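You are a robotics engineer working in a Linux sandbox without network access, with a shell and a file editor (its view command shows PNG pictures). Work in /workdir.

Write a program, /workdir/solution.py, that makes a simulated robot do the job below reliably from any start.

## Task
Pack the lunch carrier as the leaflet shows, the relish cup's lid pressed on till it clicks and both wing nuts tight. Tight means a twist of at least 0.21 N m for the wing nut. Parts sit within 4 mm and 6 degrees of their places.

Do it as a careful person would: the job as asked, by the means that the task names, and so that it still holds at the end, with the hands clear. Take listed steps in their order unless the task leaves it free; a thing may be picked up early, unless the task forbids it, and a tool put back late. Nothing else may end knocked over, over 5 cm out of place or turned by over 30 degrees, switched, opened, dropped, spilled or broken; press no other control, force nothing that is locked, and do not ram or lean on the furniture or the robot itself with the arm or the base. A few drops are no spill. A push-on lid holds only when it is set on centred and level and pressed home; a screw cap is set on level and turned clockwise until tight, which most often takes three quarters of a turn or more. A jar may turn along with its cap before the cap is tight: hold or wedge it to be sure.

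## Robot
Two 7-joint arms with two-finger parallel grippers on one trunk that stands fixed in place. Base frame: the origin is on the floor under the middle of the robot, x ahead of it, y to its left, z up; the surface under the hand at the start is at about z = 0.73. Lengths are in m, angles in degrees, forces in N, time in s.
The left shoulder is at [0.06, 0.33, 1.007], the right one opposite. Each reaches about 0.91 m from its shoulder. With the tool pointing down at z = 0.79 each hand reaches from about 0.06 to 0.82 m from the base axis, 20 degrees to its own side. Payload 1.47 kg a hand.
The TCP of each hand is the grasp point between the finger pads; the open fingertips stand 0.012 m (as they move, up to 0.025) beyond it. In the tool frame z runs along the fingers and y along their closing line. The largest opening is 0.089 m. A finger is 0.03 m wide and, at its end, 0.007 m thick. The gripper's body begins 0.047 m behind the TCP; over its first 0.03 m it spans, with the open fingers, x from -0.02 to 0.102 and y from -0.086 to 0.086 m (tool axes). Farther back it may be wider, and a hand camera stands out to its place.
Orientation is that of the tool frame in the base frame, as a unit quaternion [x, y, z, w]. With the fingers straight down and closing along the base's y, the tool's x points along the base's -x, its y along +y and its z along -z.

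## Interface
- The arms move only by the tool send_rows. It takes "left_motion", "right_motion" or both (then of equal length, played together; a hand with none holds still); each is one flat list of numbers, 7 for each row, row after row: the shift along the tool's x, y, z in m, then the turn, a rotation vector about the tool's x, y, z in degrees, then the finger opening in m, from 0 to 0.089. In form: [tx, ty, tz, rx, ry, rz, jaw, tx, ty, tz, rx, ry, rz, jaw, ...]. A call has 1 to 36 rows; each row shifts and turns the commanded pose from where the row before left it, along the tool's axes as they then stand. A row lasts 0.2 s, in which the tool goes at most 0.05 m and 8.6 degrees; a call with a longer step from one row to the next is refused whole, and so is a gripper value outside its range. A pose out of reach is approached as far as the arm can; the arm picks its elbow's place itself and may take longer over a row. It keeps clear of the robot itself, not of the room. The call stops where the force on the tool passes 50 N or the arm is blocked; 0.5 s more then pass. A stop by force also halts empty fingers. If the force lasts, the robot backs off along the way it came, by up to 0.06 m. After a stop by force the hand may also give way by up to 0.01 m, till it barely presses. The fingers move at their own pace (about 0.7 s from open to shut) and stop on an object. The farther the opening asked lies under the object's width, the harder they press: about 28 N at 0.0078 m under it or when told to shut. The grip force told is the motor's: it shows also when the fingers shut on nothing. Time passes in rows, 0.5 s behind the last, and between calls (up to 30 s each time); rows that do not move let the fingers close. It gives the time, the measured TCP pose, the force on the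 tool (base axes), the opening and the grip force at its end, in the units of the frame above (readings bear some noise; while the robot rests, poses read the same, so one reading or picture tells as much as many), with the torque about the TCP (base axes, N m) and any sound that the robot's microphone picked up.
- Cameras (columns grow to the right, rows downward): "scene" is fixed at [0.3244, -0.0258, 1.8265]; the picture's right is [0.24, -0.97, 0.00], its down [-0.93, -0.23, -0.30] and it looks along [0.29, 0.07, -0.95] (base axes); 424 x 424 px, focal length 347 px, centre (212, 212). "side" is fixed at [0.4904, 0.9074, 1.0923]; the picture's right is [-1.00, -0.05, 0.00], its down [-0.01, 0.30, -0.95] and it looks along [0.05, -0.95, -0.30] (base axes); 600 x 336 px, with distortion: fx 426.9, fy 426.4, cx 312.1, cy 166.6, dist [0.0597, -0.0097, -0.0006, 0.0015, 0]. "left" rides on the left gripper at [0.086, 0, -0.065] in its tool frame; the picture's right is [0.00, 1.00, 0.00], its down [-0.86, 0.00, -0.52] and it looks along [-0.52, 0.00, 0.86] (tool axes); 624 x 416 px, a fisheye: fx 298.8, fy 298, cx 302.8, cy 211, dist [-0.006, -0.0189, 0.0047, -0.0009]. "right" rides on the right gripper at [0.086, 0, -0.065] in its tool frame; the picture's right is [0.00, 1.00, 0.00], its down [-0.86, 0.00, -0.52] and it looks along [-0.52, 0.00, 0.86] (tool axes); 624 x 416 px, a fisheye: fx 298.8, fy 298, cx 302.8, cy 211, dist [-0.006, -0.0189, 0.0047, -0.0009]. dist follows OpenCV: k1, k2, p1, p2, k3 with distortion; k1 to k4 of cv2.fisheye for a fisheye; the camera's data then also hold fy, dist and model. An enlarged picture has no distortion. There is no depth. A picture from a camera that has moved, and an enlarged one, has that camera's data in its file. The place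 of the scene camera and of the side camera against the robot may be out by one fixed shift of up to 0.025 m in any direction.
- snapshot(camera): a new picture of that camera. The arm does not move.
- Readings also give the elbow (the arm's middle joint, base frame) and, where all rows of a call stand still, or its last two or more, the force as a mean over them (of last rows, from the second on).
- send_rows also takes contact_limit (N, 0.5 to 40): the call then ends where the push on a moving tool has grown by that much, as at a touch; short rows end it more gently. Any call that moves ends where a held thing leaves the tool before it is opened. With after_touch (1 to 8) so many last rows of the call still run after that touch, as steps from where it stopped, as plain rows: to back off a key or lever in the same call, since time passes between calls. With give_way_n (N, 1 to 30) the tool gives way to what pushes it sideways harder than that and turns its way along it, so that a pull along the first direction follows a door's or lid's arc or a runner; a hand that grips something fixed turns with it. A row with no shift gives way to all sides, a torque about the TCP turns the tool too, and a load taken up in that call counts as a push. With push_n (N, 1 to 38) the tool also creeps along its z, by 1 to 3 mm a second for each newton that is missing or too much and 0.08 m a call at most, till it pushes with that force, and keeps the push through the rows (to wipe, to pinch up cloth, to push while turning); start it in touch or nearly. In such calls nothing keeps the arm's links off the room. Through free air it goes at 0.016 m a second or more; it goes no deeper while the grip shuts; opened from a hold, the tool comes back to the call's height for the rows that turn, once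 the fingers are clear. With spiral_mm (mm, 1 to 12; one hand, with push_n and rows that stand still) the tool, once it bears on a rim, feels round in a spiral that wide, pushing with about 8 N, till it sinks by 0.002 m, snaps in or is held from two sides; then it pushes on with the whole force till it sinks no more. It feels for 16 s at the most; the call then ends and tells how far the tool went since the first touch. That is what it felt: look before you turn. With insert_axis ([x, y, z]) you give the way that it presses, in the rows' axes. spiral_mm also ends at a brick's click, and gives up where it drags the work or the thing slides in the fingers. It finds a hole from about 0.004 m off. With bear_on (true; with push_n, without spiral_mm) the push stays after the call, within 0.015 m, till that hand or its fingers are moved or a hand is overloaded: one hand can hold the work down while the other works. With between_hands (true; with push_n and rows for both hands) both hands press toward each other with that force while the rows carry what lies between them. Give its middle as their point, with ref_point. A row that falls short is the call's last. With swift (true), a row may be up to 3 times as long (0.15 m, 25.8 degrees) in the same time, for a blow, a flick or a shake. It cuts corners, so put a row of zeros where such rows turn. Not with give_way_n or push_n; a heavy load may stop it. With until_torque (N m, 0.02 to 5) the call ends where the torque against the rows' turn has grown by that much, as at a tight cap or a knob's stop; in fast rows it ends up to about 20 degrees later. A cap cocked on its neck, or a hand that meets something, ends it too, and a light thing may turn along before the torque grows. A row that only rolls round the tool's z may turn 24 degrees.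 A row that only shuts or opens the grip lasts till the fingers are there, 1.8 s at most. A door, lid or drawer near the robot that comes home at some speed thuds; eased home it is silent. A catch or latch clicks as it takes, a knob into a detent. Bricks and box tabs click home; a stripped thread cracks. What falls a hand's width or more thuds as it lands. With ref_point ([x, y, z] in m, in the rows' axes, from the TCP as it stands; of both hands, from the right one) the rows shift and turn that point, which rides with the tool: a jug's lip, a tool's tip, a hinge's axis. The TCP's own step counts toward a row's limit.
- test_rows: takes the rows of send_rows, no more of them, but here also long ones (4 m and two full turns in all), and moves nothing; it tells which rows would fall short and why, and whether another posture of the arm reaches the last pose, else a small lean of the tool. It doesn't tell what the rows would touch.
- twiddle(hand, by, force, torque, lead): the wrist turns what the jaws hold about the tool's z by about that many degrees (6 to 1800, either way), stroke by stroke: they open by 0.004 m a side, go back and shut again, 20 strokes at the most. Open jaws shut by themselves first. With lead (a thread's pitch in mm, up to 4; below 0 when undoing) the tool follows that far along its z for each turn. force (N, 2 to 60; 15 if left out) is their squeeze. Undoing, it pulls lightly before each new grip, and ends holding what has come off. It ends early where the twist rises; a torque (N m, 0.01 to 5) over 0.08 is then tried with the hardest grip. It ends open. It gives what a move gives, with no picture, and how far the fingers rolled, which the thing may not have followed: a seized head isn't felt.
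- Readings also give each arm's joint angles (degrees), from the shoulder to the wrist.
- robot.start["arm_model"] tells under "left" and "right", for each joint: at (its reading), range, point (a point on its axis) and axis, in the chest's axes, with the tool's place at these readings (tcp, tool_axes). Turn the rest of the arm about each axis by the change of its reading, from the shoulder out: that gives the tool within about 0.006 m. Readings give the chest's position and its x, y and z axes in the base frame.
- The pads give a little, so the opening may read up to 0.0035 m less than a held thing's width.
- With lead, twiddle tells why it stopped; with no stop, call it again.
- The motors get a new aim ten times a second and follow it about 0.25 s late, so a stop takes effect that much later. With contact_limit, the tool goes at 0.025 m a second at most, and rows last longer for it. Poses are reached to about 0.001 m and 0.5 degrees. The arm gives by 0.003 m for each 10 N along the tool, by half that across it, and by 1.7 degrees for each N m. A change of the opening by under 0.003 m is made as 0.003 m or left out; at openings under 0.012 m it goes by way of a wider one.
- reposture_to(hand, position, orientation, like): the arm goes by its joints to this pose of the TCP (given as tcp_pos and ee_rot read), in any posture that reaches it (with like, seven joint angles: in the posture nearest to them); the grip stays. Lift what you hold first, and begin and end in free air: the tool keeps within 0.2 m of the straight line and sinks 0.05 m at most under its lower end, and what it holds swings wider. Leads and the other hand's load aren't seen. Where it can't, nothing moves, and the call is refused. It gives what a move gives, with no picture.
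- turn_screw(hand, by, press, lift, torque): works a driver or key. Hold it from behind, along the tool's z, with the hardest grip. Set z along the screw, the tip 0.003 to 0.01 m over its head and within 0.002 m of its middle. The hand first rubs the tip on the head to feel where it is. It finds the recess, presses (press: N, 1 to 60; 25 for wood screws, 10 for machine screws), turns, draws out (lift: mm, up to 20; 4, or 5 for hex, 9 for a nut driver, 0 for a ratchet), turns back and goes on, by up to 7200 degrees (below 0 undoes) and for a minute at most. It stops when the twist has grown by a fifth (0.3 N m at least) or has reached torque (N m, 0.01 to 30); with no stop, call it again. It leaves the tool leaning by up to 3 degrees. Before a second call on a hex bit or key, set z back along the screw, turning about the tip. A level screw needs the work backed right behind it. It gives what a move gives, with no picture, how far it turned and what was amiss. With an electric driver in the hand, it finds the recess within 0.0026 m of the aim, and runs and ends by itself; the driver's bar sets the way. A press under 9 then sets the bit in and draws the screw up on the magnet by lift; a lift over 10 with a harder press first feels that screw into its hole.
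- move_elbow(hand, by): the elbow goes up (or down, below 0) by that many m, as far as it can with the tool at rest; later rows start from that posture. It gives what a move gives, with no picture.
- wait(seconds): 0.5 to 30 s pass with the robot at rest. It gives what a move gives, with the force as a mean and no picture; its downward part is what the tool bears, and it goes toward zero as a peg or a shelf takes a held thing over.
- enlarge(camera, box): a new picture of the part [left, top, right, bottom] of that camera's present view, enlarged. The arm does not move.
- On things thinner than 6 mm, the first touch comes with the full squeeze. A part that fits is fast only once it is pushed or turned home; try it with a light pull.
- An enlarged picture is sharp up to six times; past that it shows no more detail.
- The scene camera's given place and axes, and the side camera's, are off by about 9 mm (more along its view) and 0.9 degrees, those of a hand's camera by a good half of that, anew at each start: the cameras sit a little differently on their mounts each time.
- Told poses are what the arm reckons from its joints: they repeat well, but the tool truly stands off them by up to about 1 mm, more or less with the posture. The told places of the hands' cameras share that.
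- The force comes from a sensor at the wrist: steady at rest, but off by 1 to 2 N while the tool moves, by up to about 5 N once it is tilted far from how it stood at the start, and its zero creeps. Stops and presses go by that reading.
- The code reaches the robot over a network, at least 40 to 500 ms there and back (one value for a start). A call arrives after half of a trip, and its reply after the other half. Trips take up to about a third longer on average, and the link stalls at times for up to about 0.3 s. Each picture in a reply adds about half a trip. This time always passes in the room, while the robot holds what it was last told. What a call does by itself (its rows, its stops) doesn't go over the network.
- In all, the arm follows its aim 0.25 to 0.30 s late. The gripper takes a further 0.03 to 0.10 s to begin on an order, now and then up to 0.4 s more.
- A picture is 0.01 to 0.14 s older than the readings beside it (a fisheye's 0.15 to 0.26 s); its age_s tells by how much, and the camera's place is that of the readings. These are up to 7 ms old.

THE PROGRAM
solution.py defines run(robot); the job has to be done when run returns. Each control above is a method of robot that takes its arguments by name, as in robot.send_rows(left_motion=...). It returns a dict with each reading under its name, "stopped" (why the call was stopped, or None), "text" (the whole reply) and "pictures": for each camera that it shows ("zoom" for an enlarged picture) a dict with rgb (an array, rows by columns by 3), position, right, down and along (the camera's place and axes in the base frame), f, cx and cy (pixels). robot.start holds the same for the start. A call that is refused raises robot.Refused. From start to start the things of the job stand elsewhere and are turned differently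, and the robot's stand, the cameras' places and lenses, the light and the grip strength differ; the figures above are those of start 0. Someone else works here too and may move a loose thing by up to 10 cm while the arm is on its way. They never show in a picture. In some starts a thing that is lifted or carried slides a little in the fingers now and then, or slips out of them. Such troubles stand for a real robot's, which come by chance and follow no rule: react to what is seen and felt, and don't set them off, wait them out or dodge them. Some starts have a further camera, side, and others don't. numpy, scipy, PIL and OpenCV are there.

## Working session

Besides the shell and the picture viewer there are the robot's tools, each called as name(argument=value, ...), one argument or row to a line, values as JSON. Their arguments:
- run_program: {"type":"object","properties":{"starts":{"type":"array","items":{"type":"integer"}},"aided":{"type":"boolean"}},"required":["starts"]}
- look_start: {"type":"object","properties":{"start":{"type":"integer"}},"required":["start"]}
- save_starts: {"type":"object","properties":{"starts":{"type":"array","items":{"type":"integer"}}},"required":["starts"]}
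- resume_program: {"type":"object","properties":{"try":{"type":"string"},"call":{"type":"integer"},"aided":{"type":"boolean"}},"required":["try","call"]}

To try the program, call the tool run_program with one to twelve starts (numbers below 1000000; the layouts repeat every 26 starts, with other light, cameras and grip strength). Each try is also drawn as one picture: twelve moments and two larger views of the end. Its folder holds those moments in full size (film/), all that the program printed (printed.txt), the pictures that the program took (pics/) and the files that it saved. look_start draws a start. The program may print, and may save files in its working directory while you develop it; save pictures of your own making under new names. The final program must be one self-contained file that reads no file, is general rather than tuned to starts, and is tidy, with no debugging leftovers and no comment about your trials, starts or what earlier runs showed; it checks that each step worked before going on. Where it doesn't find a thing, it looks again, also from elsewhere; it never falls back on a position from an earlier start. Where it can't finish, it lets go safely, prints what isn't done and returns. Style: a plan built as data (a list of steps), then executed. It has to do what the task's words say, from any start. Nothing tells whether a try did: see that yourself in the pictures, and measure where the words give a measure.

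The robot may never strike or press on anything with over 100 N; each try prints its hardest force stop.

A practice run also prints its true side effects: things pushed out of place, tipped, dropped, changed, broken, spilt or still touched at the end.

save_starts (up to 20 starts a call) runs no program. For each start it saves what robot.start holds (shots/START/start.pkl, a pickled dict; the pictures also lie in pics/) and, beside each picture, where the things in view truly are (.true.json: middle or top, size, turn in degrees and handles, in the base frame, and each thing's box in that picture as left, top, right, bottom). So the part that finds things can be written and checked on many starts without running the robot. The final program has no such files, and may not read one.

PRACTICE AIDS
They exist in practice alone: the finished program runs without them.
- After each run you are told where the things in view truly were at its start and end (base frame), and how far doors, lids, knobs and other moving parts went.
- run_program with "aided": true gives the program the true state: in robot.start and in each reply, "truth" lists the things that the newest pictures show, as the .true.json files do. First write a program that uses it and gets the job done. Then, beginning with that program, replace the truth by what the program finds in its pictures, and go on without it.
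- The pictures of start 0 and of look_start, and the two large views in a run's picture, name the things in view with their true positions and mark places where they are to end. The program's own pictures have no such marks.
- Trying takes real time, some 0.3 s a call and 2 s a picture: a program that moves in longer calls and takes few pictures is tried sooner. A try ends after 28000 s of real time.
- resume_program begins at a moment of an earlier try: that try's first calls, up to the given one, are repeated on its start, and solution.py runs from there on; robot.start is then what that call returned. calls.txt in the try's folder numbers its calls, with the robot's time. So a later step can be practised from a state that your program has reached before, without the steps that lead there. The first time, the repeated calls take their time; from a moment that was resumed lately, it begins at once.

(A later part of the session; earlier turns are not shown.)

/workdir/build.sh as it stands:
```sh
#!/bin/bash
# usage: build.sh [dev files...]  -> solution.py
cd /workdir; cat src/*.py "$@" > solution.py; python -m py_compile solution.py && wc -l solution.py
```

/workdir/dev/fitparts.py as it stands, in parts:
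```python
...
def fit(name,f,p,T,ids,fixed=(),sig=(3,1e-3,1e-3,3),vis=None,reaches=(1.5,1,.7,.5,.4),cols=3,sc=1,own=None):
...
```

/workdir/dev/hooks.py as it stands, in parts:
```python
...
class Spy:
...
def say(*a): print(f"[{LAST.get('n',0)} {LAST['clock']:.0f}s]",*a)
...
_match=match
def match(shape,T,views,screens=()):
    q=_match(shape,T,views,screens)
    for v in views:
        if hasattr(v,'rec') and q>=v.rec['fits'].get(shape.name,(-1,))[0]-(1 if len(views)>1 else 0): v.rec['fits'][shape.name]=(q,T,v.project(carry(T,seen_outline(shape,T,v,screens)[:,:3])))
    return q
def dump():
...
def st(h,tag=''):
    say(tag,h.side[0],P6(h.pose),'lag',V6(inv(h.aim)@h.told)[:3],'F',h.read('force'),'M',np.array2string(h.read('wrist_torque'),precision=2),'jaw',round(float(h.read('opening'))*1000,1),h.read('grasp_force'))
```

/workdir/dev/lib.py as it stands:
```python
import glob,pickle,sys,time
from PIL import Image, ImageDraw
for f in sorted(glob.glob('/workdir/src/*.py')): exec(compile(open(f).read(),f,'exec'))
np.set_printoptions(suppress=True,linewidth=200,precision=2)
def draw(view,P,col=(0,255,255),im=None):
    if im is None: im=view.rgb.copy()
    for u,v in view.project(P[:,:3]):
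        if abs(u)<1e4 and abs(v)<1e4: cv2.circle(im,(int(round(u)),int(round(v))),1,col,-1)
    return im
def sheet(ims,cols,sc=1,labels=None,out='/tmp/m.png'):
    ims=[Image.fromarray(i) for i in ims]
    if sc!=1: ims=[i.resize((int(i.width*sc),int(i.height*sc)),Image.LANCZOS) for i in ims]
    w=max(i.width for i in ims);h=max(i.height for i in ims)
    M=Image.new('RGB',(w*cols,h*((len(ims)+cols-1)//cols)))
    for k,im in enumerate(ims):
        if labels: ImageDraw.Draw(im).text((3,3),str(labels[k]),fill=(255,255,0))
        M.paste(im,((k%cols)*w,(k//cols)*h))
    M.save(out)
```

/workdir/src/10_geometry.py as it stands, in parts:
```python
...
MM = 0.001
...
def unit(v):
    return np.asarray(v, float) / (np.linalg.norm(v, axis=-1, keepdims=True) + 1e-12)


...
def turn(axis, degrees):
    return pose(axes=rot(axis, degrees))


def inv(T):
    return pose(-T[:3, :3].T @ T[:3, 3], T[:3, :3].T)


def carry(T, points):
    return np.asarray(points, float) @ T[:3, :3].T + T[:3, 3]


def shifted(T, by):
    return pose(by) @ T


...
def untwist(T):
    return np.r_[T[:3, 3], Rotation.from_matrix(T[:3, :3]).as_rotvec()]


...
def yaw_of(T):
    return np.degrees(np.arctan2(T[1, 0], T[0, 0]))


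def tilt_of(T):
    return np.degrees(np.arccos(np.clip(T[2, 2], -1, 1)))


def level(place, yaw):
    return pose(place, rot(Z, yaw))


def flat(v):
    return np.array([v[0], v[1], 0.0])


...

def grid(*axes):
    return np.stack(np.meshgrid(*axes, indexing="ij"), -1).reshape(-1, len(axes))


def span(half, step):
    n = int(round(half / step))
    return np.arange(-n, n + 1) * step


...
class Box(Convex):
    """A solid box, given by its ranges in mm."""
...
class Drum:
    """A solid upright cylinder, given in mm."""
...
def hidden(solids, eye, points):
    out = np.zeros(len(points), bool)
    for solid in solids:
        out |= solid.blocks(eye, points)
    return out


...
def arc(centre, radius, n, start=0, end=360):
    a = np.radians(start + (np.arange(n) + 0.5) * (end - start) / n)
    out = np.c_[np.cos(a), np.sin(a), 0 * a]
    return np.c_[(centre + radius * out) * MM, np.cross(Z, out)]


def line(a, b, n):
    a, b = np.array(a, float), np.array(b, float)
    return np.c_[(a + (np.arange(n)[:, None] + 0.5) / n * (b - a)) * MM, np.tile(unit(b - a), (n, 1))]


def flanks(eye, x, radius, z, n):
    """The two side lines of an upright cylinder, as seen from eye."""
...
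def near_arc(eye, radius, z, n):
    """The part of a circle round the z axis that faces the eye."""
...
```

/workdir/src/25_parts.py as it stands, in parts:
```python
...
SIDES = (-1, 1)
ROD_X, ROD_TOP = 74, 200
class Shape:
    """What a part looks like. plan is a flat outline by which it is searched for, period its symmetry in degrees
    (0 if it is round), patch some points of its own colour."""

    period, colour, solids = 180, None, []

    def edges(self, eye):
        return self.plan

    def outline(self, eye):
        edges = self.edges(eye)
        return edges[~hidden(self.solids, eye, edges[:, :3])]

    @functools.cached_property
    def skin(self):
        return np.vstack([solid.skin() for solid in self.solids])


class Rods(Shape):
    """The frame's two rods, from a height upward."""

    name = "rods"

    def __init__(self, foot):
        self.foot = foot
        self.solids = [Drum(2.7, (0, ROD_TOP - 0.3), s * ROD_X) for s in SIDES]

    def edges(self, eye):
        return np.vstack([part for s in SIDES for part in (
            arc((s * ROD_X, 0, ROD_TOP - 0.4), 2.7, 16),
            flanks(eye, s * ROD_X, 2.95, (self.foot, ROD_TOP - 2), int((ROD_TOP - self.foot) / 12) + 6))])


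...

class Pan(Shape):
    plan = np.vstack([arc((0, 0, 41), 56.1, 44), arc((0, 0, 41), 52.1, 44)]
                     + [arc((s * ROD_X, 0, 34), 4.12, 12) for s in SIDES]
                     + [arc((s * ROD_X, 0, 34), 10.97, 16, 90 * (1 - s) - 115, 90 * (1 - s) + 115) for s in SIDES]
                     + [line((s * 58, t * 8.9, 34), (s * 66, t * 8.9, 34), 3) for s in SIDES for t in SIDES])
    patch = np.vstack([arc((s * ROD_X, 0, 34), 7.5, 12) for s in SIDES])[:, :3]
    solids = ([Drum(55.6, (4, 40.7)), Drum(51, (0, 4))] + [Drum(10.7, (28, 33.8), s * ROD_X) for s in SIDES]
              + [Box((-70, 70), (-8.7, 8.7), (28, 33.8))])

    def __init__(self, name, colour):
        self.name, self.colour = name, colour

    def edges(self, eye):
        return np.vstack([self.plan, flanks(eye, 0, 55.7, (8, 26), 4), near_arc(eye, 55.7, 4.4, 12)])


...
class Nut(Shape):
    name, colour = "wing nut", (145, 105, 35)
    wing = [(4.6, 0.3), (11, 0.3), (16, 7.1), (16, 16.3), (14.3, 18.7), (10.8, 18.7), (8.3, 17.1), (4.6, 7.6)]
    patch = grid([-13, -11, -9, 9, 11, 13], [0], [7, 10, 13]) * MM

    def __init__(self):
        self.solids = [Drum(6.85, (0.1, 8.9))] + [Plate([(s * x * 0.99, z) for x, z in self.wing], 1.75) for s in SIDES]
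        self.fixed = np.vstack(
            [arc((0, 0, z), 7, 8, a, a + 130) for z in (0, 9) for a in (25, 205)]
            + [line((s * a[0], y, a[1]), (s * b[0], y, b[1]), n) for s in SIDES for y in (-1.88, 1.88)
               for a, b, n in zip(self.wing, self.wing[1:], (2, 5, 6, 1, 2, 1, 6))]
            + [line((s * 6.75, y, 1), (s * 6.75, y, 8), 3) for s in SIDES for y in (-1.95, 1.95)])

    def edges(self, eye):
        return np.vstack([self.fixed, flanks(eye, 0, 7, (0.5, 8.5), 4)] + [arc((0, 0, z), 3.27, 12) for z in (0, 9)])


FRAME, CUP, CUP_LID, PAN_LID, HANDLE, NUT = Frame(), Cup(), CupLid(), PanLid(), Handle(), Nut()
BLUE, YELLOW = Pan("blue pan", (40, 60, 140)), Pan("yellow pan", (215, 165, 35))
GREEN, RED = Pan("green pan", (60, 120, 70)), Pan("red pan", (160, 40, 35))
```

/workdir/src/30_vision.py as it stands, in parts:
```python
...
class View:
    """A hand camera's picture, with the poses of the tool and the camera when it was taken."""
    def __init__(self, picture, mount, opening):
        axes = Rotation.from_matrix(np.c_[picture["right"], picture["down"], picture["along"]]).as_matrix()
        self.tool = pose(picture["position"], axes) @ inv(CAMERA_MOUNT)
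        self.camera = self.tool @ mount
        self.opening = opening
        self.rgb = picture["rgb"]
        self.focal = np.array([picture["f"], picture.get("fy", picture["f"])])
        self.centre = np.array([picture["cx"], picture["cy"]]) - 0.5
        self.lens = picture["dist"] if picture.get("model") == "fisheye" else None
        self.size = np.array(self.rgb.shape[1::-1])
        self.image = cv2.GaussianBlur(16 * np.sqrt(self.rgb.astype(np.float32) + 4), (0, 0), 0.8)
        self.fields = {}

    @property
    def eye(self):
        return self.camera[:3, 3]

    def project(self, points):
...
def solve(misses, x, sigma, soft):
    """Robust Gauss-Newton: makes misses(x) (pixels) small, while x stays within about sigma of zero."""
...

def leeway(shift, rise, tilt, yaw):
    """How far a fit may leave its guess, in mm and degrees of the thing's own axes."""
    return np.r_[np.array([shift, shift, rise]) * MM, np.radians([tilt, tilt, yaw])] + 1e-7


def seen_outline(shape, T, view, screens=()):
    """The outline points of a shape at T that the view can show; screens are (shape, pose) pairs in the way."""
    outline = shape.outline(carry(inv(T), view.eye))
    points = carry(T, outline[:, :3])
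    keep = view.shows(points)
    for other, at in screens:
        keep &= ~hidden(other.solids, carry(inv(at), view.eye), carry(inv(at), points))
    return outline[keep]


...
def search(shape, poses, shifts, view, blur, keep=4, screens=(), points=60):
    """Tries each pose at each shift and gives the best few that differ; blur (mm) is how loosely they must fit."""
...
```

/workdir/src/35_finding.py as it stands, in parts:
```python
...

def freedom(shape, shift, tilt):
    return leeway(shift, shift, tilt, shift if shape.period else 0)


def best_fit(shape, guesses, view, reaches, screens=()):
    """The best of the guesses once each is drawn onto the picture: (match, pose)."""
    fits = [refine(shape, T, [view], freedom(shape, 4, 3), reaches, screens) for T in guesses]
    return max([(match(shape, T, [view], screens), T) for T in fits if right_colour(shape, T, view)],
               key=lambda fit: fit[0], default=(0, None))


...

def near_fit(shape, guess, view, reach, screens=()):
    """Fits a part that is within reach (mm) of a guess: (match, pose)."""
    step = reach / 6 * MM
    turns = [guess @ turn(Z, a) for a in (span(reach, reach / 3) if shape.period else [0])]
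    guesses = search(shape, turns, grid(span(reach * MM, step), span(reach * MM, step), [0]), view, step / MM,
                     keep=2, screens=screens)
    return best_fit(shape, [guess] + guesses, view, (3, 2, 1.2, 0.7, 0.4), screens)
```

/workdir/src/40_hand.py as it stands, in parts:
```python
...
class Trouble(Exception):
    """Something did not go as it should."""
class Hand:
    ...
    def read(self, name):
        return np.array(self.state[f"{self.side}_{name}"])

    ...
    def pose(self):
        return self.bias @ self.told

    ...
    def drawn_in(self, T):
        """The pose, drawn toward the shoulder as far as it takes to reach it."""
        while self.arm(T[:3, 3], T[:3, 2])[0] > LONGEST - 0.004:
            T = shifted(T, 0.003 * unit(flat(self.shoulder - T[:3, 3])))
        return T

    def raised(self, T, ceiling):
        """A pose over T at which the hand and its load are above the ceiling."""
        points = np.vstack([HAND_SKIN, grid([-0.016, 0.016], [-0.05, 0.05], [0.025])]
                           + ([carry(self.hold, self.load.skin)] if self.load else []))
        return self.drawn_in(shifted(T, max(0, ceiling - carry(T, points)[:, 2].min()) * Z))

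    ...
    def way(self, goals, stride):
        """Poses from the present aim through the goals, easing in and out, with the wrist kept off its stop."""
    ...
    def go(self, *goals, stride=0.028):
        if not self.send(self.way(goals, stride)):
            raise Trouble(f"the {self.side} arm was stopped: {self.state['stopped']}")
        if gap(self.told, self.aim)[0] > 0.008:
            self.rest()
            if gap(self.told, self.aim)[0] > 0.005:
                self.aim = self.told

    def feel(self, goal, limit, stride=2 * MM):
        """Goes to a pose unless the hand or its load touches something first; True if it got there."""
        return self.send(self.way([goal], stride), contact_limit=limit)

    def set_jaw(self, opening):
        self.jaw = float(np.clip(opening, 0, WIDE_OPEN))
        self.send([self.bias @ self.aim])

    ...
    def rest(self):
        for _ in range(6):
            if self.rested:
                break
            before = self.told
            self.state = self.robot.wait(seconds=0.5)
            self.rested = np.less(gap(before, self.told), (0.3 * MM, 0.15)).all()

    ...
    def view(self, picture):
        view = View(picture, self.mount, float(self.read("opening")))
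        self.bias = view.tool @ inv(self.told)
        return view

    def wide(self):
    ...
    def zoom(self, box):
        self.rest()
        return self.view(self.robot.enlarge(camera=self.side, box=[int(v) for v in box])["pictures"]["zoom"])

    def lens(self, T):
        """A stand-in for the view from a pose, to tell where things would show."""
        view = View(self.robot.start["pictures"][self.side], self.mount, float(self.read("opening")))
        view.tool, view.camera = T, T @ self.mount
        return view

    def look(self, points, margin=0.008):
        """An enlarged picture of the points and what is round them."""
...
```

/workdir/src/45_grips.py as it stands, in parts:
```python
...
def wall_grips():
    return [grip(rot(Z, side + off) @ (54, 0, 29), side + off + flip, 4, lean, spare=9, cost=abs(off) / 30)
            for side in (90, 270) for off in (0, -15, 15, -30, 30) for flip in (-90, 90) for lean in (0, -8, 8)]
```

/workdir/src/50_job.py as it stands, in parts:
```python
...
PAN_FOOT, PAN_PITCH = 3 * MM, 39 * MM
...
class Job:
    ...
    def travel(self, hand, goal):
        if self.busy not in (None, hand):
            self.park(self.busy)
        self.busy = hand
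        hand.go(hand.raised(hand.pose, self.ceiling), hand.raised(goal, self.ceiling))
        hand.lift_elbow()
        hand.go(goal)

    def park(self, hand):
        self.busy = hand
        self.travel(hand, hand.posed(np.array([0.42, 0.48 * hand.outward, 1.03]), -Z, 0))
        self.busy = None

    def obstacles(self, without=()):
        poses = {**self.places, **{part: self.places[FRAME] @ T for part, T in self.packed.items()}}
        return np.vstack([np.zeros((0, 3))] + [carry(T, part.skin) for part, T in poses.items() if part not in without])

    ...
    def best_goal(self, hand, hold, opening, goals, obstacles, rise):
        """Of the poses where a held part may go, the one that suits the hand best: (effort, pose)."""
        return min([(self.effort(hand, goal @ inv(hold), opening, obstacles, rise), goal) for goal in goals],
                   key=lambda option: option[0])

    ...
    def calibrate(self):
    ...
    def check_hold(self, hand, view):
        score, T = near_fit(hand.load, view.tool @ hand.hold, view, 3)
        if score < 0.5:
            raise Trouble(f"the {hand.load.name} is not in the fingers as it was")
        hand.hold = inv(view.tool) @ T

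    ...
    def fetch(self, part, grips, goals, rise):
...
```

View /tmp/m.png

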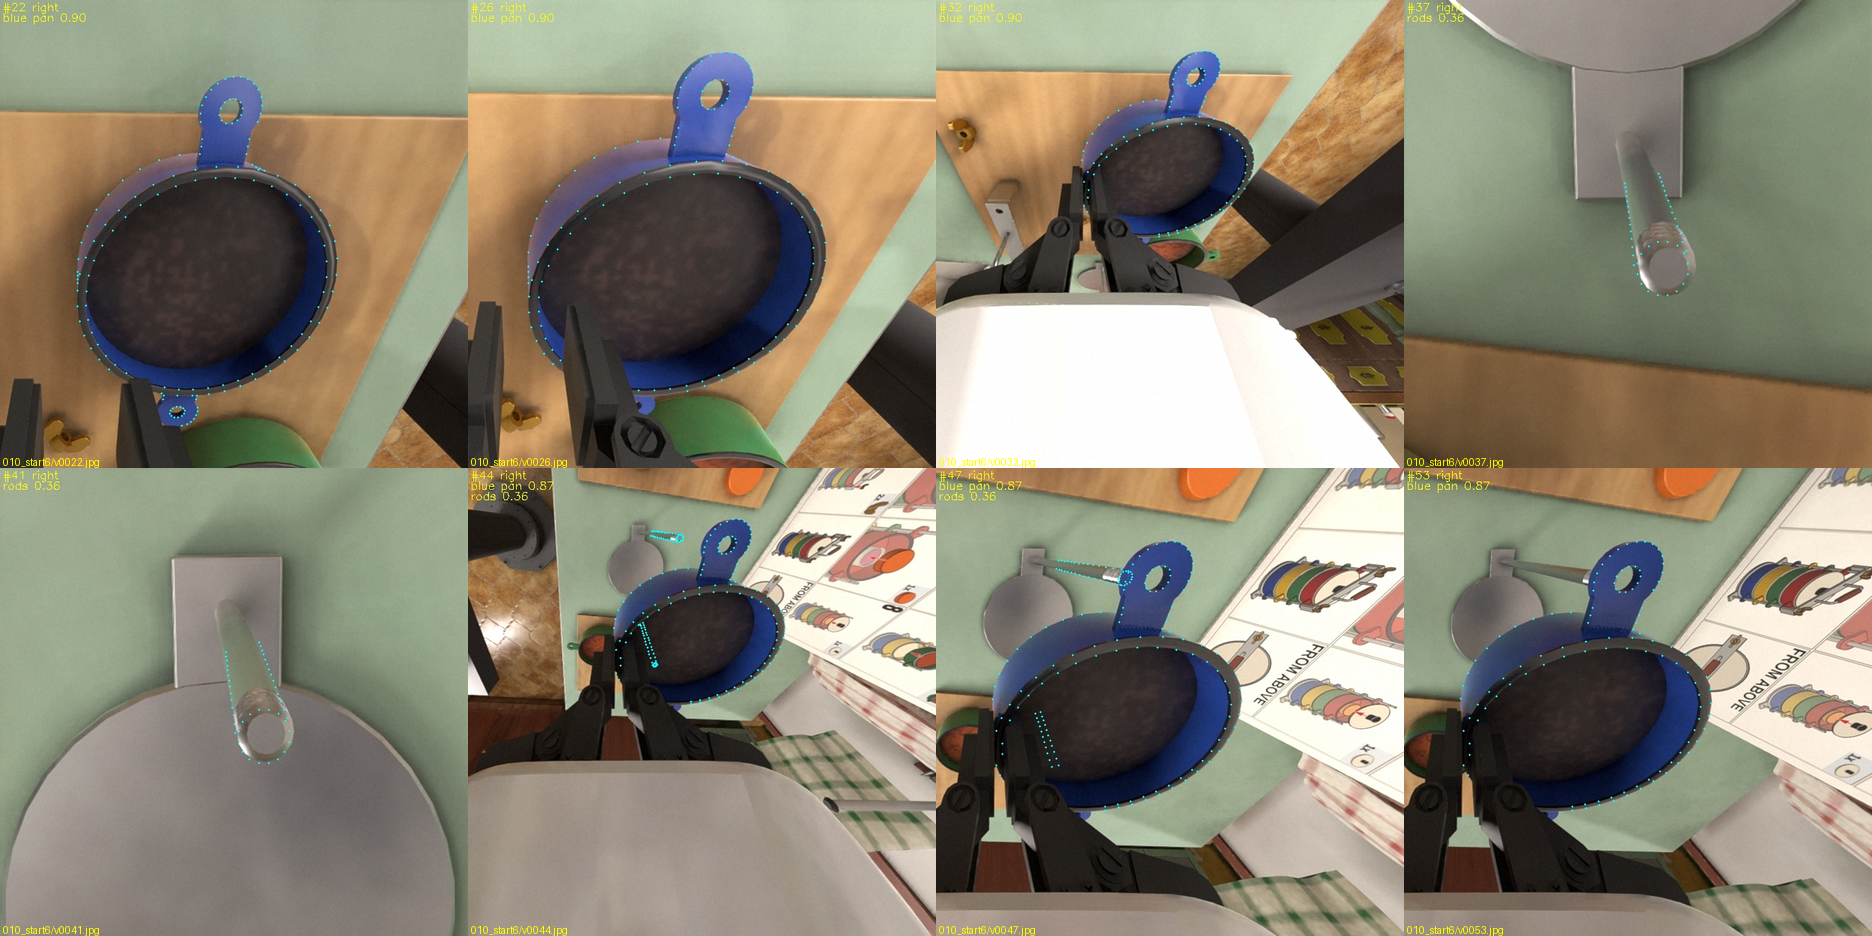

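```bash
cd /workdir; cat >> dev/lib.py <<'E'
def load(run):
    out={}
    for r in pickle.load(open(f'/workdir/runs/{run}/views.pkl','rb')):
        p=dict(r['picture'],rgb=cv2.imdecode(r['picture']['rgb'],1)); v=View(p,r['mount'],r['opening']); v.rec=r; out[r['n']]=v
    return out
def P6(T): return f"{(T[:3,3]*1000).round(2)} y{yaw_of(T):.2f} t{tilt_of(T):.1f}"
def V6(T): return untwist(T)*[1e3,1e3,1e3,57.3,57.3,57.3]
E
cat > /tmp/t.py <<'E'
__name__='x'
exec(open('/workdir/dev/fitparts.py').read())
W=load('010_start6'); V=lambda i:W[i]
def rods(eye,r0,r1,c,H,r2):
    out=[]
    for s in (-1,1):
        a=np.degrees(np.arctan2(eye[1],eye[0]-s*.074))
        out+=[arc((s*74,0,H),r0,16),arc((s*74,0,H-c),r1,8,a+100,a+260),flanks(eye,s*74,r1,(H-16,H-2),6),flanks(eye,s*74,r2,(100,H-22),6)]
    return np.vstack(out)
def own(eye,P,q):
    return (P[:,0]<0)&(eye[0]>.05)
T=level((.5922,.0137,.73),97.2)
ims=fit('rods',rods,dict(r0=2.2,r1=3.05,c=.8,H=200,r2=3),T,[37,41,44,47],sig=(3,1e-3,1e-3,2),reaches=(1.2,1,.7,.5,.4,.3),own=own)
sheet([cv2.resize(ims[0][250:430,260:440],None,fx=3.5,fy=3.5),cv2.resize(ims[1][250:430,260:440],None,fx=3.5,fy=3.5),cv2.resize(ims[3][90:200,180:290],None,fx=5.7,fy=5.7)],3)
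E
python /tmp/t.py
```

```text
left 0.9903846153846154
right 0.9903846153846154
rods [591.4  13.4 730. ] 97.1 0.0 {'r0': 2.56, 'r1': 2.58, 'c': 0.42, 'H': 199.65, 'r2': 2.68} mad 0.38
```

View /tmp/m.png

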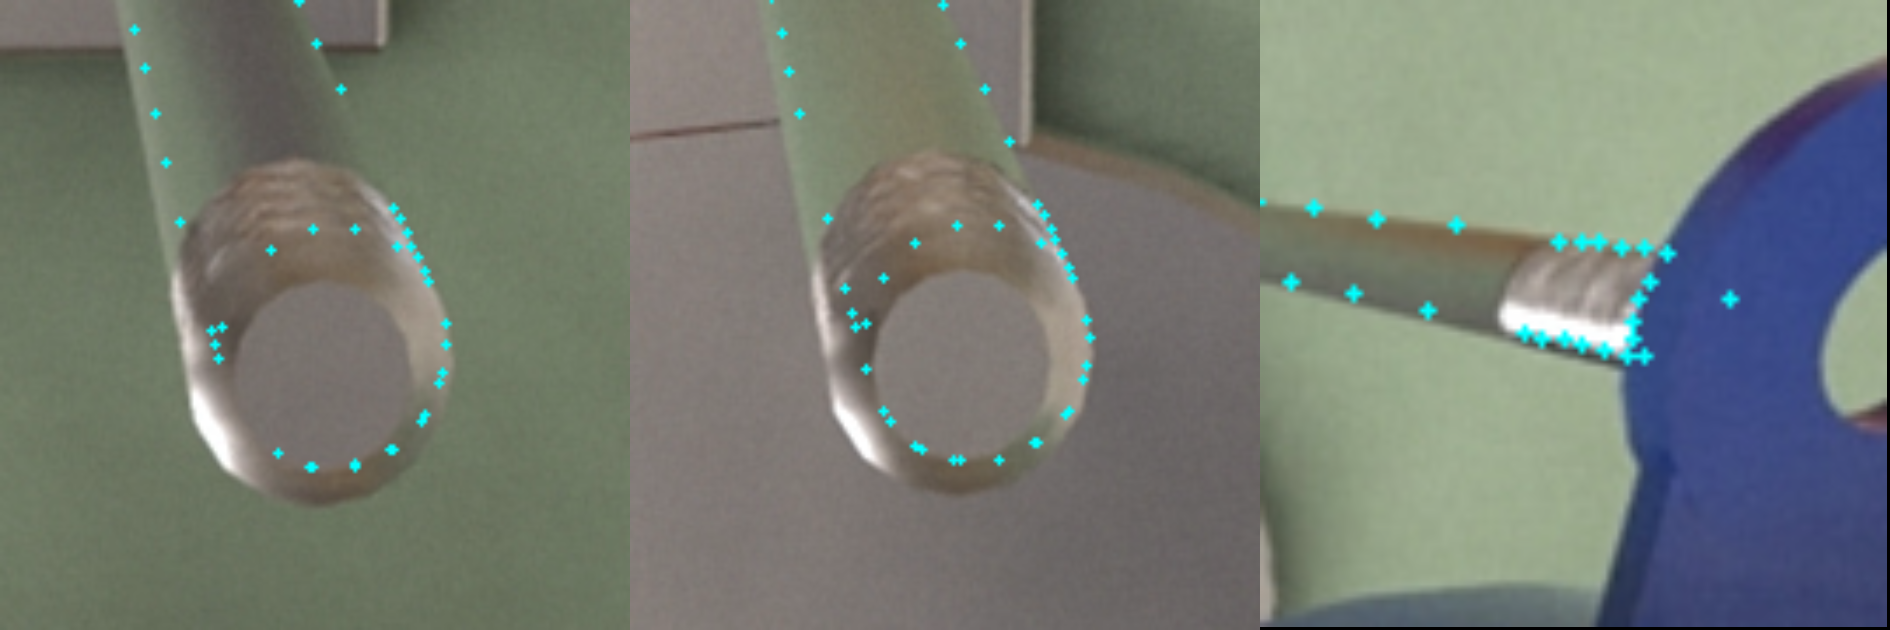

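```bash
cd /workdir; cat > /tmp/t.py <<'E'
__name__='x'
exec(open('/workdir/dev/fitparts.py').read())
W=load('010_start6'); V=lambda i:W[i]
def rod(eye,r0,r1,c,r2,zt):
    a=np.degrees(np.arctan2(eye[1],eye[0]))
    return np.vstack([arc((0,0,0),r0,20),arc((0,0,-c),r1,12,a+100,a+260),flanks(eye,0,r1,(-15,-3),6),flanks(eye,0,r2,(-70,-22),6),arc((0,0,-zt),r1,6,a-60,a+60)])
p=dict(r0=2,r1=3,c=1.5,r2=3,zt=17)
class S(Shape):
    period=0
    def edges(s,eye): return rod(eye,**p)
F=level((.5915,.0137,.73),97.2); ims=[]
for i,s in((37,-1),(41,1),(44,1)):
    G=F@pose((s*.074,0,.2)); T=search(S(),[G],grid(span(.004,.00015),span(.004,.00015),[0]),W[i],.15,keep=1)[0]
    im=fit('rod',rod,p,T,[i],sig=(1,1e-3,1e-3,1e-3),reaches=(.4,.3,.3,.2))[0]
    u,v=W[i].project(T[:3,3]).astype(int); h=90 if i<44 else 30
    ims.append(cv2.resize(im[v-h:v+h,u-h:u+h],(620,620)))
sheet(ims,3)
E
python /tmp/t.py
```

```text
left 0.9903846153846154
right 0.9903846153846154
rod [600.4 -60.6 930. ] 97.2 0.0 {'r0': 2.01, 'r1': 3.03, 'c': 1.69, 'r2': 2.88, 'zt': 13.57} mad 0.16
rod [582.   86.4 930. ] 97.2 0.0 {'r0': 2.02, 'r1': 3.05, 'c': 1.89, 'r2': 3.03, 'zt': 13.78} mad 0.26
rod [582.4  86.5 930. ] 97.2 0.0 {'r0': 2.05, 'r1': 2.79, 'c': 1.86, 'r2': 2.92, 'zt': 15.24} mad 0.27
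```

View /tmp/m.png

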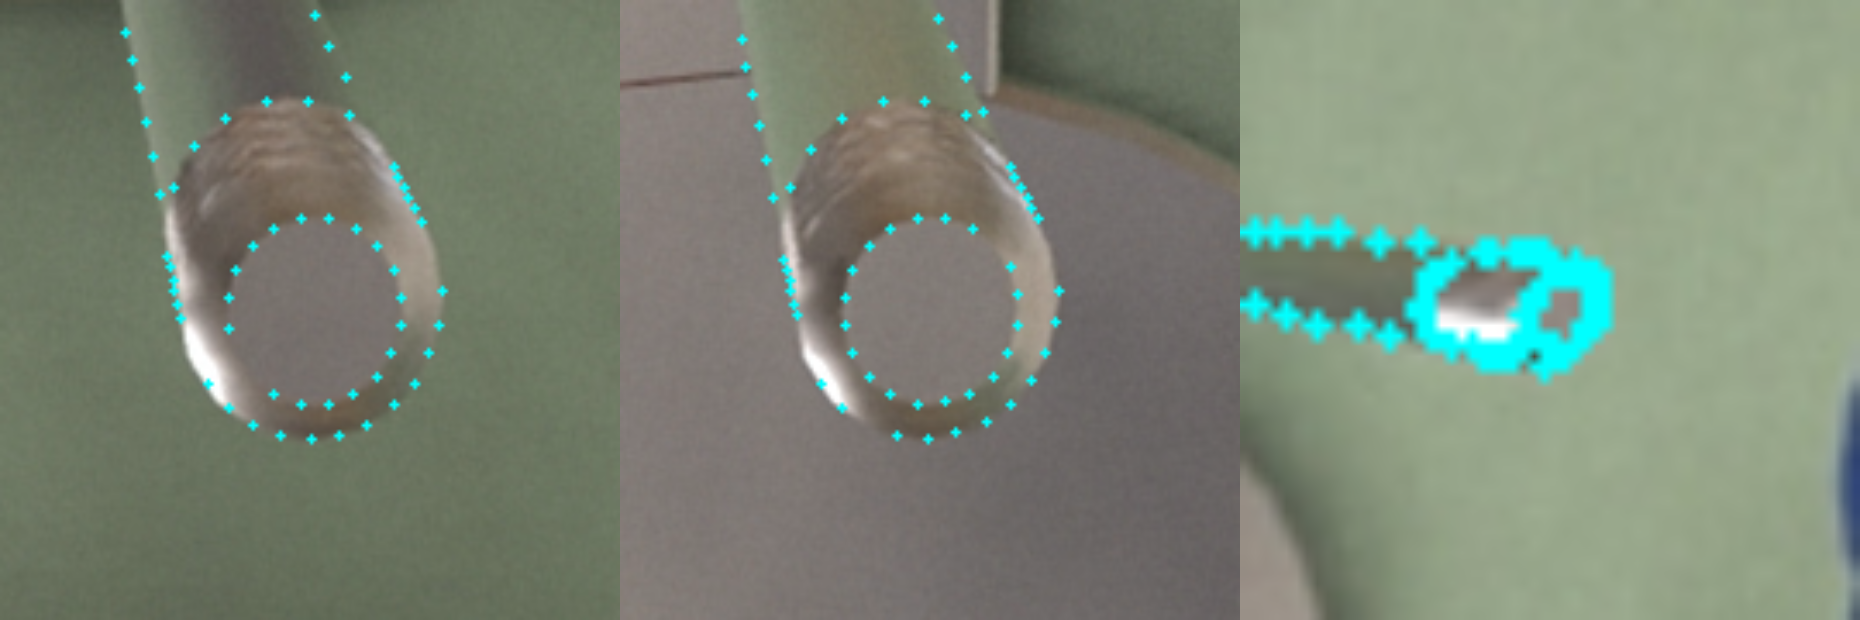

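```bash
cd /workdir; grep -n "enlarge" runs/010_start6/calls.txt | head -12; cat > /tmp/t.py <<'E'
exec(open('/workdir/dev/lib.py').read())
W=load('010_start6')
for n,v in W.items():
    if v.lens is None:
        lo=(0-v.centre)/v.focal; hi=(v.size-v.centre)/v.focal; print(n,v.size,v.focal,lo,hi)
    else: print(n,'fish',v.focal,v.centre,v.lens)
E
python /tmp/t.py
```

```text
4:4 10.5 s enlarge
14:14 37.6 s enlarge
22:22 54.2 s enlarge
26:26 58.1 s enlarge
32:32 65.5 s enlarge
37:37 78.2 s enlarge
41:41 82.7 s enlarge
44:44 86.0 s enlarge
47:47 89.2 s enlarge
53:53 97.1 s enlarge
4 [624 624] [566.9 566.9] [-0.54 -0.13] [0.56 0.97]
8 fish [298.8 298. ] [302.3 210.5] [-0.01 -0.02  0.   -0.  ]
14 [624 624] [566.9 566.9] [-0.54 -0.13] [0.56 0.97]
18 fish [298.8 298. ] [302.3 210.5] [-0.01 -0.02  0.   -0.  ]
22 [624 624] [542.8 542.8] [-0.16 -0.79] [0.99 0.36]
26 [624 624] [442.8 442.8] [-0.16 -0.77] [1.24 0.64]
32 [624 624] [200.9 200.9] [-0.96 -0.96] [2.15 2.15]
37 [624 624] [1709.5 1709.5] [-0.18 -0.61] [ 0.19 -0.24]
41 [624 624] [1715.8 1715.8] [-0.18 -0.6 ] [ 0.18 -0.24]
44 [624 624] [201. 201.] [-0.96 -0.96] [2.15 2.15]
47 [624 624] [292.2 292.2] [-0.25 -0.95] [1.89 1.18]
53 [624 624] [292.2 292.2] [-0.25 -0.95] [1.89 1.18]
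```

```bash
cd /workdir; python - <<'E'
s=open('src/40_hand.py').read()
a=s.index('    def lens(self, T):')
s=s[:a]+'''    def look(self, points, margin=0.006):
        """An enlarged picture of the points and what is round them."""
        self.rest()
        lens = View(self.robot.start["pictures"][self.side], self.mount, self.jaw)
        lens.camera = self.pose @ self.mount
        seen = carry(inv(lens.camera), points)
        slopes = np.clip(seen[:, :2] / np.maximum(seen[:, 2:], 0.01), (-1.4, -0.85), (1.4, 0.85))
        half = max(0.17, np.ptp(slopes, axis=0).max() / 2 + margin / max(0.05, seen[:, 2].mean()))
        square = (slopes.min(0) + slopes.max(0)) / 2 + half * grid(SIDES, SIDES)
        corners = np.sort(lens.project(carry(lens.camera, np.c_[square, np.ones(4)])), axis=0)
        return self.zoom([*np.clip(corners[1], 0, lens.size - 40), *np.clip(corners[2], 40, lens.size)])
'''
s=s.replace('''        self.bias = view.tool @ inv(self.told)
''','''        self.bias = view.tool @ inv(self.told)
        view.screens = [(self.load, view.tool @ self.hold)] if self.load else []
''')
open('src/40_hand.py','w').write(s)

s=open('src/30_vision.py').read()
s=s.replace("        self.fields = {}\n","        self.fields, self.screens = {}, []\n")
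s=s.replace('''def seen_outline(shape, T, view, screens=()):
    """The outline points of a shape at T that the view can show; screens are (shape, pose) pairs in the way."""''','''def seen_outline(shape, T, view):
    """The outline points of a shape at T that neither the hand nor the view's screens (shape, pose) hide."""''')
s=s.replace('''    for other, at in screens:
        keep &= ~hidden(other.solids, carry(inv(at), view.eye), carry(inv(at), points))''','''    for other, at in view.screens:
        if other is not shape:
            keep &= ~hidden(other.solids, carry(inv(at), view.eye), carry(inv(at), points))''')
s=s.replace(", screens=()","").replace(", screens)",")")
open('src/30_vision.py','w').write(s)

s=open('src/35_finding.py').read()
s=s.replace(", screens=()","").replace(", screens)",")")
a=s.index('def near_fit(')
s=s[:a]+'''def near_fit(shape, guess, view, reach):
    """Fits a part that is within reach (mm) of a guess: (match, pose)."""
    step = min(reach / 4, shape.grain)
    turns = [guess @ turn(Z, a) for a in (span(reach, reach / 3) if shape.period else [0])]
    shifts = grid(span(reach, step), span(reach, step), [0]) * MM
    guesses = search(shape, turns, shifts, view, step, keep=2)
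    return best_fit(shape, [guess] + guesses, view, shape.grain * np.array([1.5, 1, 0.6, 0.35, 0.2]))


def frame_from(guess, sightings):
    """The frame's pose that fits lines of sight (side, eye, a point on it) to its rod tips; and the worst miss."""
    def at(x):
        return level(guess[:3, 3] + x[:3], yaw_of(guess) + np.degrees(x[3]))

    def misses(x):
        return np.concatenate([np.cross(rod_tip(at(x), side)[:3, 3] - eye, unit(point - eye))
                               for side, eye, point in sightings]) / (0.2 * MM)

    x = solve(misses, np.zeros(4), np.array([0.02, 0.02, 0.7 * MM, 0.2]), soft=10)
    return at(x), np.abs(misses(x)).max() * 0.2 * MM


def rod_tip(frame, side):
    return frame @ pose((side * ROD_X * MM, 0, ROD_TOP * MM))
'''
s=s.replace('''def freedom(shape, shift, tilt):
    return leeway(shift, shift, tilt, shift if shape.period else 0)


''','').replace("freedom(shape, 4, 3)","shape.leeway")
open('src/35_finding.py','w').write(s)

s=open('src/25_parts.py').read()
a=s.index('class Rods(Shape):'); b=s.index('class Pan(Shape):')
s=s[:a]+'''class Rod(Shape):
    """The threaded end of a rod, with its axes at the tip."""

    name, period, grain, leeway = "rod", 0, 0.3, leeway(2, 0, 0, 0)

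    def edges(self, eye):
        back = np.degrees(np.arctan2(-eye[1], -eye[0]))
        return np.vstack([arc((0, 0, 0), 2, 20), arc((0, 0, -1.8), 3.03, 12, back - 80, back + 80),
                          flanks(eye, 0, 3.03, (-13, -3), 7), flanks(eye, 0, 3, (-40, -17), 4),
                          near_arc(eye, 3, -13.8, 6)])


class Frame(Shape):
    name, leeway = "frame", leeway(4, 1, 0, 4)
    plan = np.vstack([arc((0, 0, 3), 60, 20, a, a + 140) for a in (20, 200)]
                     + [line((s * 62, t * 13, 3), (s * 85, t * 13, 3), 6) for s in SIDES for t in SIDES]
                     + [line((s * 86, -11, 3), (s * 86, 11, 3), 6) for s in SIDES])
    solids = ([Drum(59.5, (0, 2.5)), Box((-85.5, 85.5), (-12.5, 12.5), (0, 2.5))]
              + [Drum(2.7, (0, ROD_TOP), s * ROD_X) for s in SIDES])

    def edges(self, eye):
        return np.vstack([self.plan] + [flanks(eye, s * ROD_X, 3, (15, ROD_TOP - 2), 10) for s in SIDES])


'''+s[b:]
s=s.replace('''    (0 if it is round), patch some points of its own colour."""

    period, colour, solids = 180, None, []
''','''    (0 if it is round), patch some points of its own colour, grain (mm) the size of its details."""

    period, colour, solids, grain = 180, None, [], 2.0

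    @property
    def leeway(self):
        return leeway(4, 4, 3, 4 if self.period else 0)
''')
s=s.replace('''    name, colour = "wing nut", (145, 105, 35)''','''    name, colour, grain = "wing nut", (145, 105, 35), 0.9''')
s=s.replace("FRAME, CUP, CUP_LID, PAN_LID, HANDLE, NUT = Frame(),","ROD, FRAME, CUP, CUP_LID, PAN_LID, HANDLE, NUT = Rod(), Frame(),")
open('src/25_parts.py','w').write(s)

s=open('src/30_vision.py').read()
a=s.index('def leeway('); b=s.index('def seen_outline(')
lee=s[a:b]; s=s[:a]+s[b:]; open('src/30_vision.py','w').write(s)
s=open('src/10_geometry.py').read(); s=s.replace('def grid(',lee+'def grid('); open('src/10_geometry.py','w').write(s)

s=open('dev/hooks.py').read()
s=s.replace("def match(shape,T,views,screens=()):","def match(shape,T,views):").replace(",screens)",")")
open('dev/hooks.py','w').write(s)
E
cat >> src/50_job.py <<'E'

    def sight_rod(self, hand, side, reach):
        tip = rod_tip(self.places[FRAME], side)
        view = hand.look(carry(tip, [(0, 0, 0), (0, 0, -0.02)]), margin=(reach + 6) * MM)
        score, T = near_fit(ROD, tip, view, reach)
        if score < 0.45:
            raise Trouble("a rod is not where it was")
        return side, view.eye, T[:3, 3]

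    def find_rods(self, hand, over):
        """Measures the frame by its rod tips, with the hand turned as at the pose over."""
        sightings = []
        for side in sorted(SIDES, key=lambda s: carry(inv(over), rod_tip(self.places[FRAME], s)[:3, 3])[0]):
            tip = rod_tip(self.places[FRAME], side)[:3, 3]
            self.travel(hand, hand.raised(shifted(over, flat(tip - carry(over, (0.062, 0, 0)))), self.ceiling))
            sightings.append(self.sight_rod(hand, side, 7))
        self.places[FRAME], miss = frame_from(self.places[FRAME], sightings)
        if miss > 0.8 * MM:
            raise Trouble("the rods do not stand where they should")
        return sightings
E
cat > dev/x2.py <<'E'


def run(robot):
    robot=Spy(robot); job=Job(robot)
    try:
        job.calibrate()
        for k,pan in enumerate([BLUE,YELLOW,GREEN,RED]):
            F=job.places[FRAME]; seat=pose((0,0,PAN_FOOT+k*PAN_PITCH))
            goals=[F@seat@turn(Z,a) for a in(0,180)]
            hand,g=job.fetch(pan,wall_grips(),goals,0.2-k*PAN_PITCH); st(hand,'lifted'); say('hold vs plan',V6(g.at@hand.hold),'grip',P6(g.at))
            _,goal=job.best_goal(hand,hand.hold,g.opening,goals,job.obstacles(),0.19-k*PAN_PITCH)
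            rel=inv(F)@goal
            tool=lambda h: shifted(F@rel,(h-seat[2,3])*Z)@inv(hand.hold)
            S=job.find_rods(hand,tool(.205)); F=job.places[FRAME]; say('rods',P6(F),frame_from(F,S)[1]*1000)
            hand.go(hand.drawn_in(tool(.207)),tool(.195))
            job.check_hold(hand,hand.look(carry(hand.pose@hand.hold,pan.skin))); say('hold vs plan',V6(g.at@hand.hold))
            S.append(job.sight_rod(hand,S[-1][0],2)); F,miss=frame_from(F,S); job.places[FRAME]=F; say('rods',P6(F),miss*1000)
            hand.go(tool(.178),stride=.008); hand.rest(); say('off',V6(inv(F@rel)@hand.pose@hand.hold))
            ok=hand.feel(tool(.16),3,stride=1*MM); st(hand,f'in {ok}'); say('off',V6(inv(F@rel)@hand.pose@hand.hold))
            v=hand.look(carry(hand.pose@hand.hold,pan.skin)); job.check_hold(hand,v); say('hold vs plan',V6(g.at@hand.hold))
            if not ok: break
            ok=hand.feel(tool(seat[2,3]-.005),5,stride=4*MM); hand.rest(); st(hand,f'down {ok}'); say('off',V6(inv(F@rel)@hand.pose@hand.hold))
            hand.set_jaw(g.opening); hand.load=None; hand.go(shifted(hand.pose,.04*Z))
            q,T=near_fit(pan,F@rel,hand.look(carry(F@rel,pan.skin)),3); say('seated',q,V6(inv(F@rel)@T)); job.packed[pan]=inv(F)@T
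        job.park(job.busy)
    except Trouble as e: say('TROUBLE',e)
    finally: dump()
E
./build.sh dev/hooks.py dev/x2.py
```

```text
1132 solution.py
```

run_program(
  starts=[6],
  aided=true,
)

```text
start 6: the program ran to its end; ended at 213 s after 120 calls; force stops 0; side effects: lc green is still touched; picture: runs/011_start6/film.png
truly, at the start (base frame, m): carrier frame middle [0.59, 0.013, 0.83], turned -83.0 degrees; blue lunch pan middle [0.588, -0.349, 0.759], turned 91.0 degrees; yellow lunch pan middle [0.51, 0.429, 0.759], turned 137.0 degrees; green lunch pan middle [0.53, -0.188, 0.759], turned 178.0 degrees; red lunch pan middle [0.56, 0.23, 0.759], turned 0.0 degrees; relish cup middle [0.77, 0.29, 0.75], turned -90.0 degrees; lunch pan lid middle [0.733, 0.385, 0.751], turned -90.0 degrees; carrier handle middle [0.735, -0.21, 0.778], turned -90.0 degrees; relish cup lid middle [0.735, 0.188, 0.744], turned -90.0 degrees; wing nut middle [0.649, -0.225, 0.745], turned -40.0 degrees; wing nut middle [0.76, -0.365, 0.747], turned -90.0 degrees; parts board middle [0.63, 0.305, 0.734], turned -90.0 degrees
truly, at the end (base frame, m): carrier frame middle [0.59, 0.013, 0.83], turned -83.0 degrees; blue lunch pan middle [0.589, 0.015, 0.757], turned -83.0 degrees; yellow lunch pan middle [0.589, 0.014, 0.795], turned -82.0 degrees; green lunch pan middle [0.62, -0.083, 0.972], turned -83.0 degrees; red lunch pan middle [0.56, 0.23, 0.759], turned 0.0 degrees; relish cup middle [0.77, 0.29, 0.75], turned -90.0 degrees; lunch pan lid middle [0.733, 0.385, 0.751], turned -90.0 degrees; carrier handle middle [0.735, -0.21, 0.778], turned -90.0 degrees; relish cup lid middle [0.735, 0.188, 0.744], turned -90.0 degrees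; wing nut middle [0.648, -0.224, 0.745], turned -40.0 degrees; wing nut middle [0.76, -0.365, 0.747], turned -90.0 degrees; parts board middle [0.63, -0.265, 0.734], turned -90.0 degrees
[32 65s] lifted r [ 643.9 -347.6  817.5] y-89.0 t179.3 lag [-0.4 -0.6 -0.1] F [-0.1  0.1 -2.6] M [ 0.   -0.16  0.02] jaw 5.5 25.6
[32 65s] hold vs plan [ 0.2 -1.  -0.8 -0.6 -0.3 -0. ] grip [ -0.  -54.   53.1] y180.0 t180.0
[41 82s] rods [591.2  12.9 730.1] y97.2 t0.0 0.05156431205584344
[44 85s] hold vs plan [ 0.2 -1.2 -1.3 -1.  -0.3  0. ]
[45 85s] rods [591.1  13.  730.1] y97.2 t0.0 0.10110907472325736
[48 90s] off [ -0.2  -1.  174.8  -0.2  -0.1   0.2]
[49 94s] in True r [537.4   6.4 943.3] y97.4 t179.4 lag [ 0.2 -0.5  0.3] F [-0.2  0.  -2.3] M [-0.01  0.09  0.01] jaw 5.5 24.9
[49 94s] off [ -0.3  -0.8 156.4  -0.4  -0.1   0.2]
[52 96s] hold vs plan [ 0.2 -1.2 -1.3 -1.  -0.3  0.1]
[54 106s] stop: stopped in row 3 (right hand): the force on the tool changed by as much as was asked; the commanded pose now l
[55 108s] down False r [537.5   7.4 791.2] y97.3 t179.3 lag [0.2 0.2 0. ] F [-0.1  0.  -1.9] M [-0.01  0.11  0.01] jaw 5.5 25.9
[55 108s] off [-1.1 -0.5  4.3 -0.3 -0.1  0.2]
[59 111s] seated 0.7896748389145817 [-1.  -1.   4.1 -0.8 -0.3 -0.3]
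[76 140s] lifted l [546.1 470.4 816.1] y136.8 t179.7 lag [1.4 0.4 0.5] F [ 0.6 -0.1 -2.7] M [ 0.12 -0.01  0.01] jaw 5.5 25.3
[76 140s] hold vs plan [-0.3 -1.2 -0.  -0.6 -0.1 -1.1] grip [ -0.  -54.   53.1] y-0.0 t180.0
[85 158s] rods [590.6  13.  730.1] y97.1 t0.0 0.06854584453141327
[88 161s] hold vs plan [-0.3 -1.3 -0.4 -0.9 -0.1 -1.1]
[89 161s] rods [590.5  13.  729.6] y97.1 t0.0 0.12529981262078896
[91 165s] off [ -1.   -1.1 135.1  -0.3   0.1   0.1]
[92 169s] in True l [536.7   5.4 941.7] y-81.7 t179.4 lag [-0.5  0.8  0.6] F [ 0.6 -0.3 -2.5] M [0.01 0.22 0.  ] jaw 5.5 25.0
[92 169s] off [ -0.8  -1.  117.1  -0.3   0.1   0.1]
[94 170s] hold vs plan [-0.3 -1.3 -0.4 -1.  -0.1 -1.2]
[95 177s] stop: stopped in row 29 (left hand): the force on the tool changed by as much as was asked; the commanded pose now l
[96 179s] down False l [537.2   5.5 827.2] y-81.8 t179.3 lag [ 0.2 -0.1 -0. ] F [ 0.3  0.2 -1.8] M [-0.06  0.18  0.01] jaw 5.5 25.4
[96 179s] off [-0.6 -0.5  2.7 -0.3  0.1 -0. ]
[101 183s] seated 0.8548061893888771 [-0.8 -0.6  2.7  0.3 -0.3  0.1]
[116 204s] lifted l [ 532.4 -133.7  814.9] y-2.4 t179.2 lag [-0.1 -0.4  0.6] F [ 0.6 -0.1 -2.8] M [0.15 0.08 0.  ] jaw 5.5 25.1
[116 204s] hold vs plan [ 0.2 -0.8  0.3 -0.3 -0.2  0. ] grip [ -0.  -54.   53.1] y180.0 t180.0
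[120 213s] TROUBLE a rod is not where it was
```

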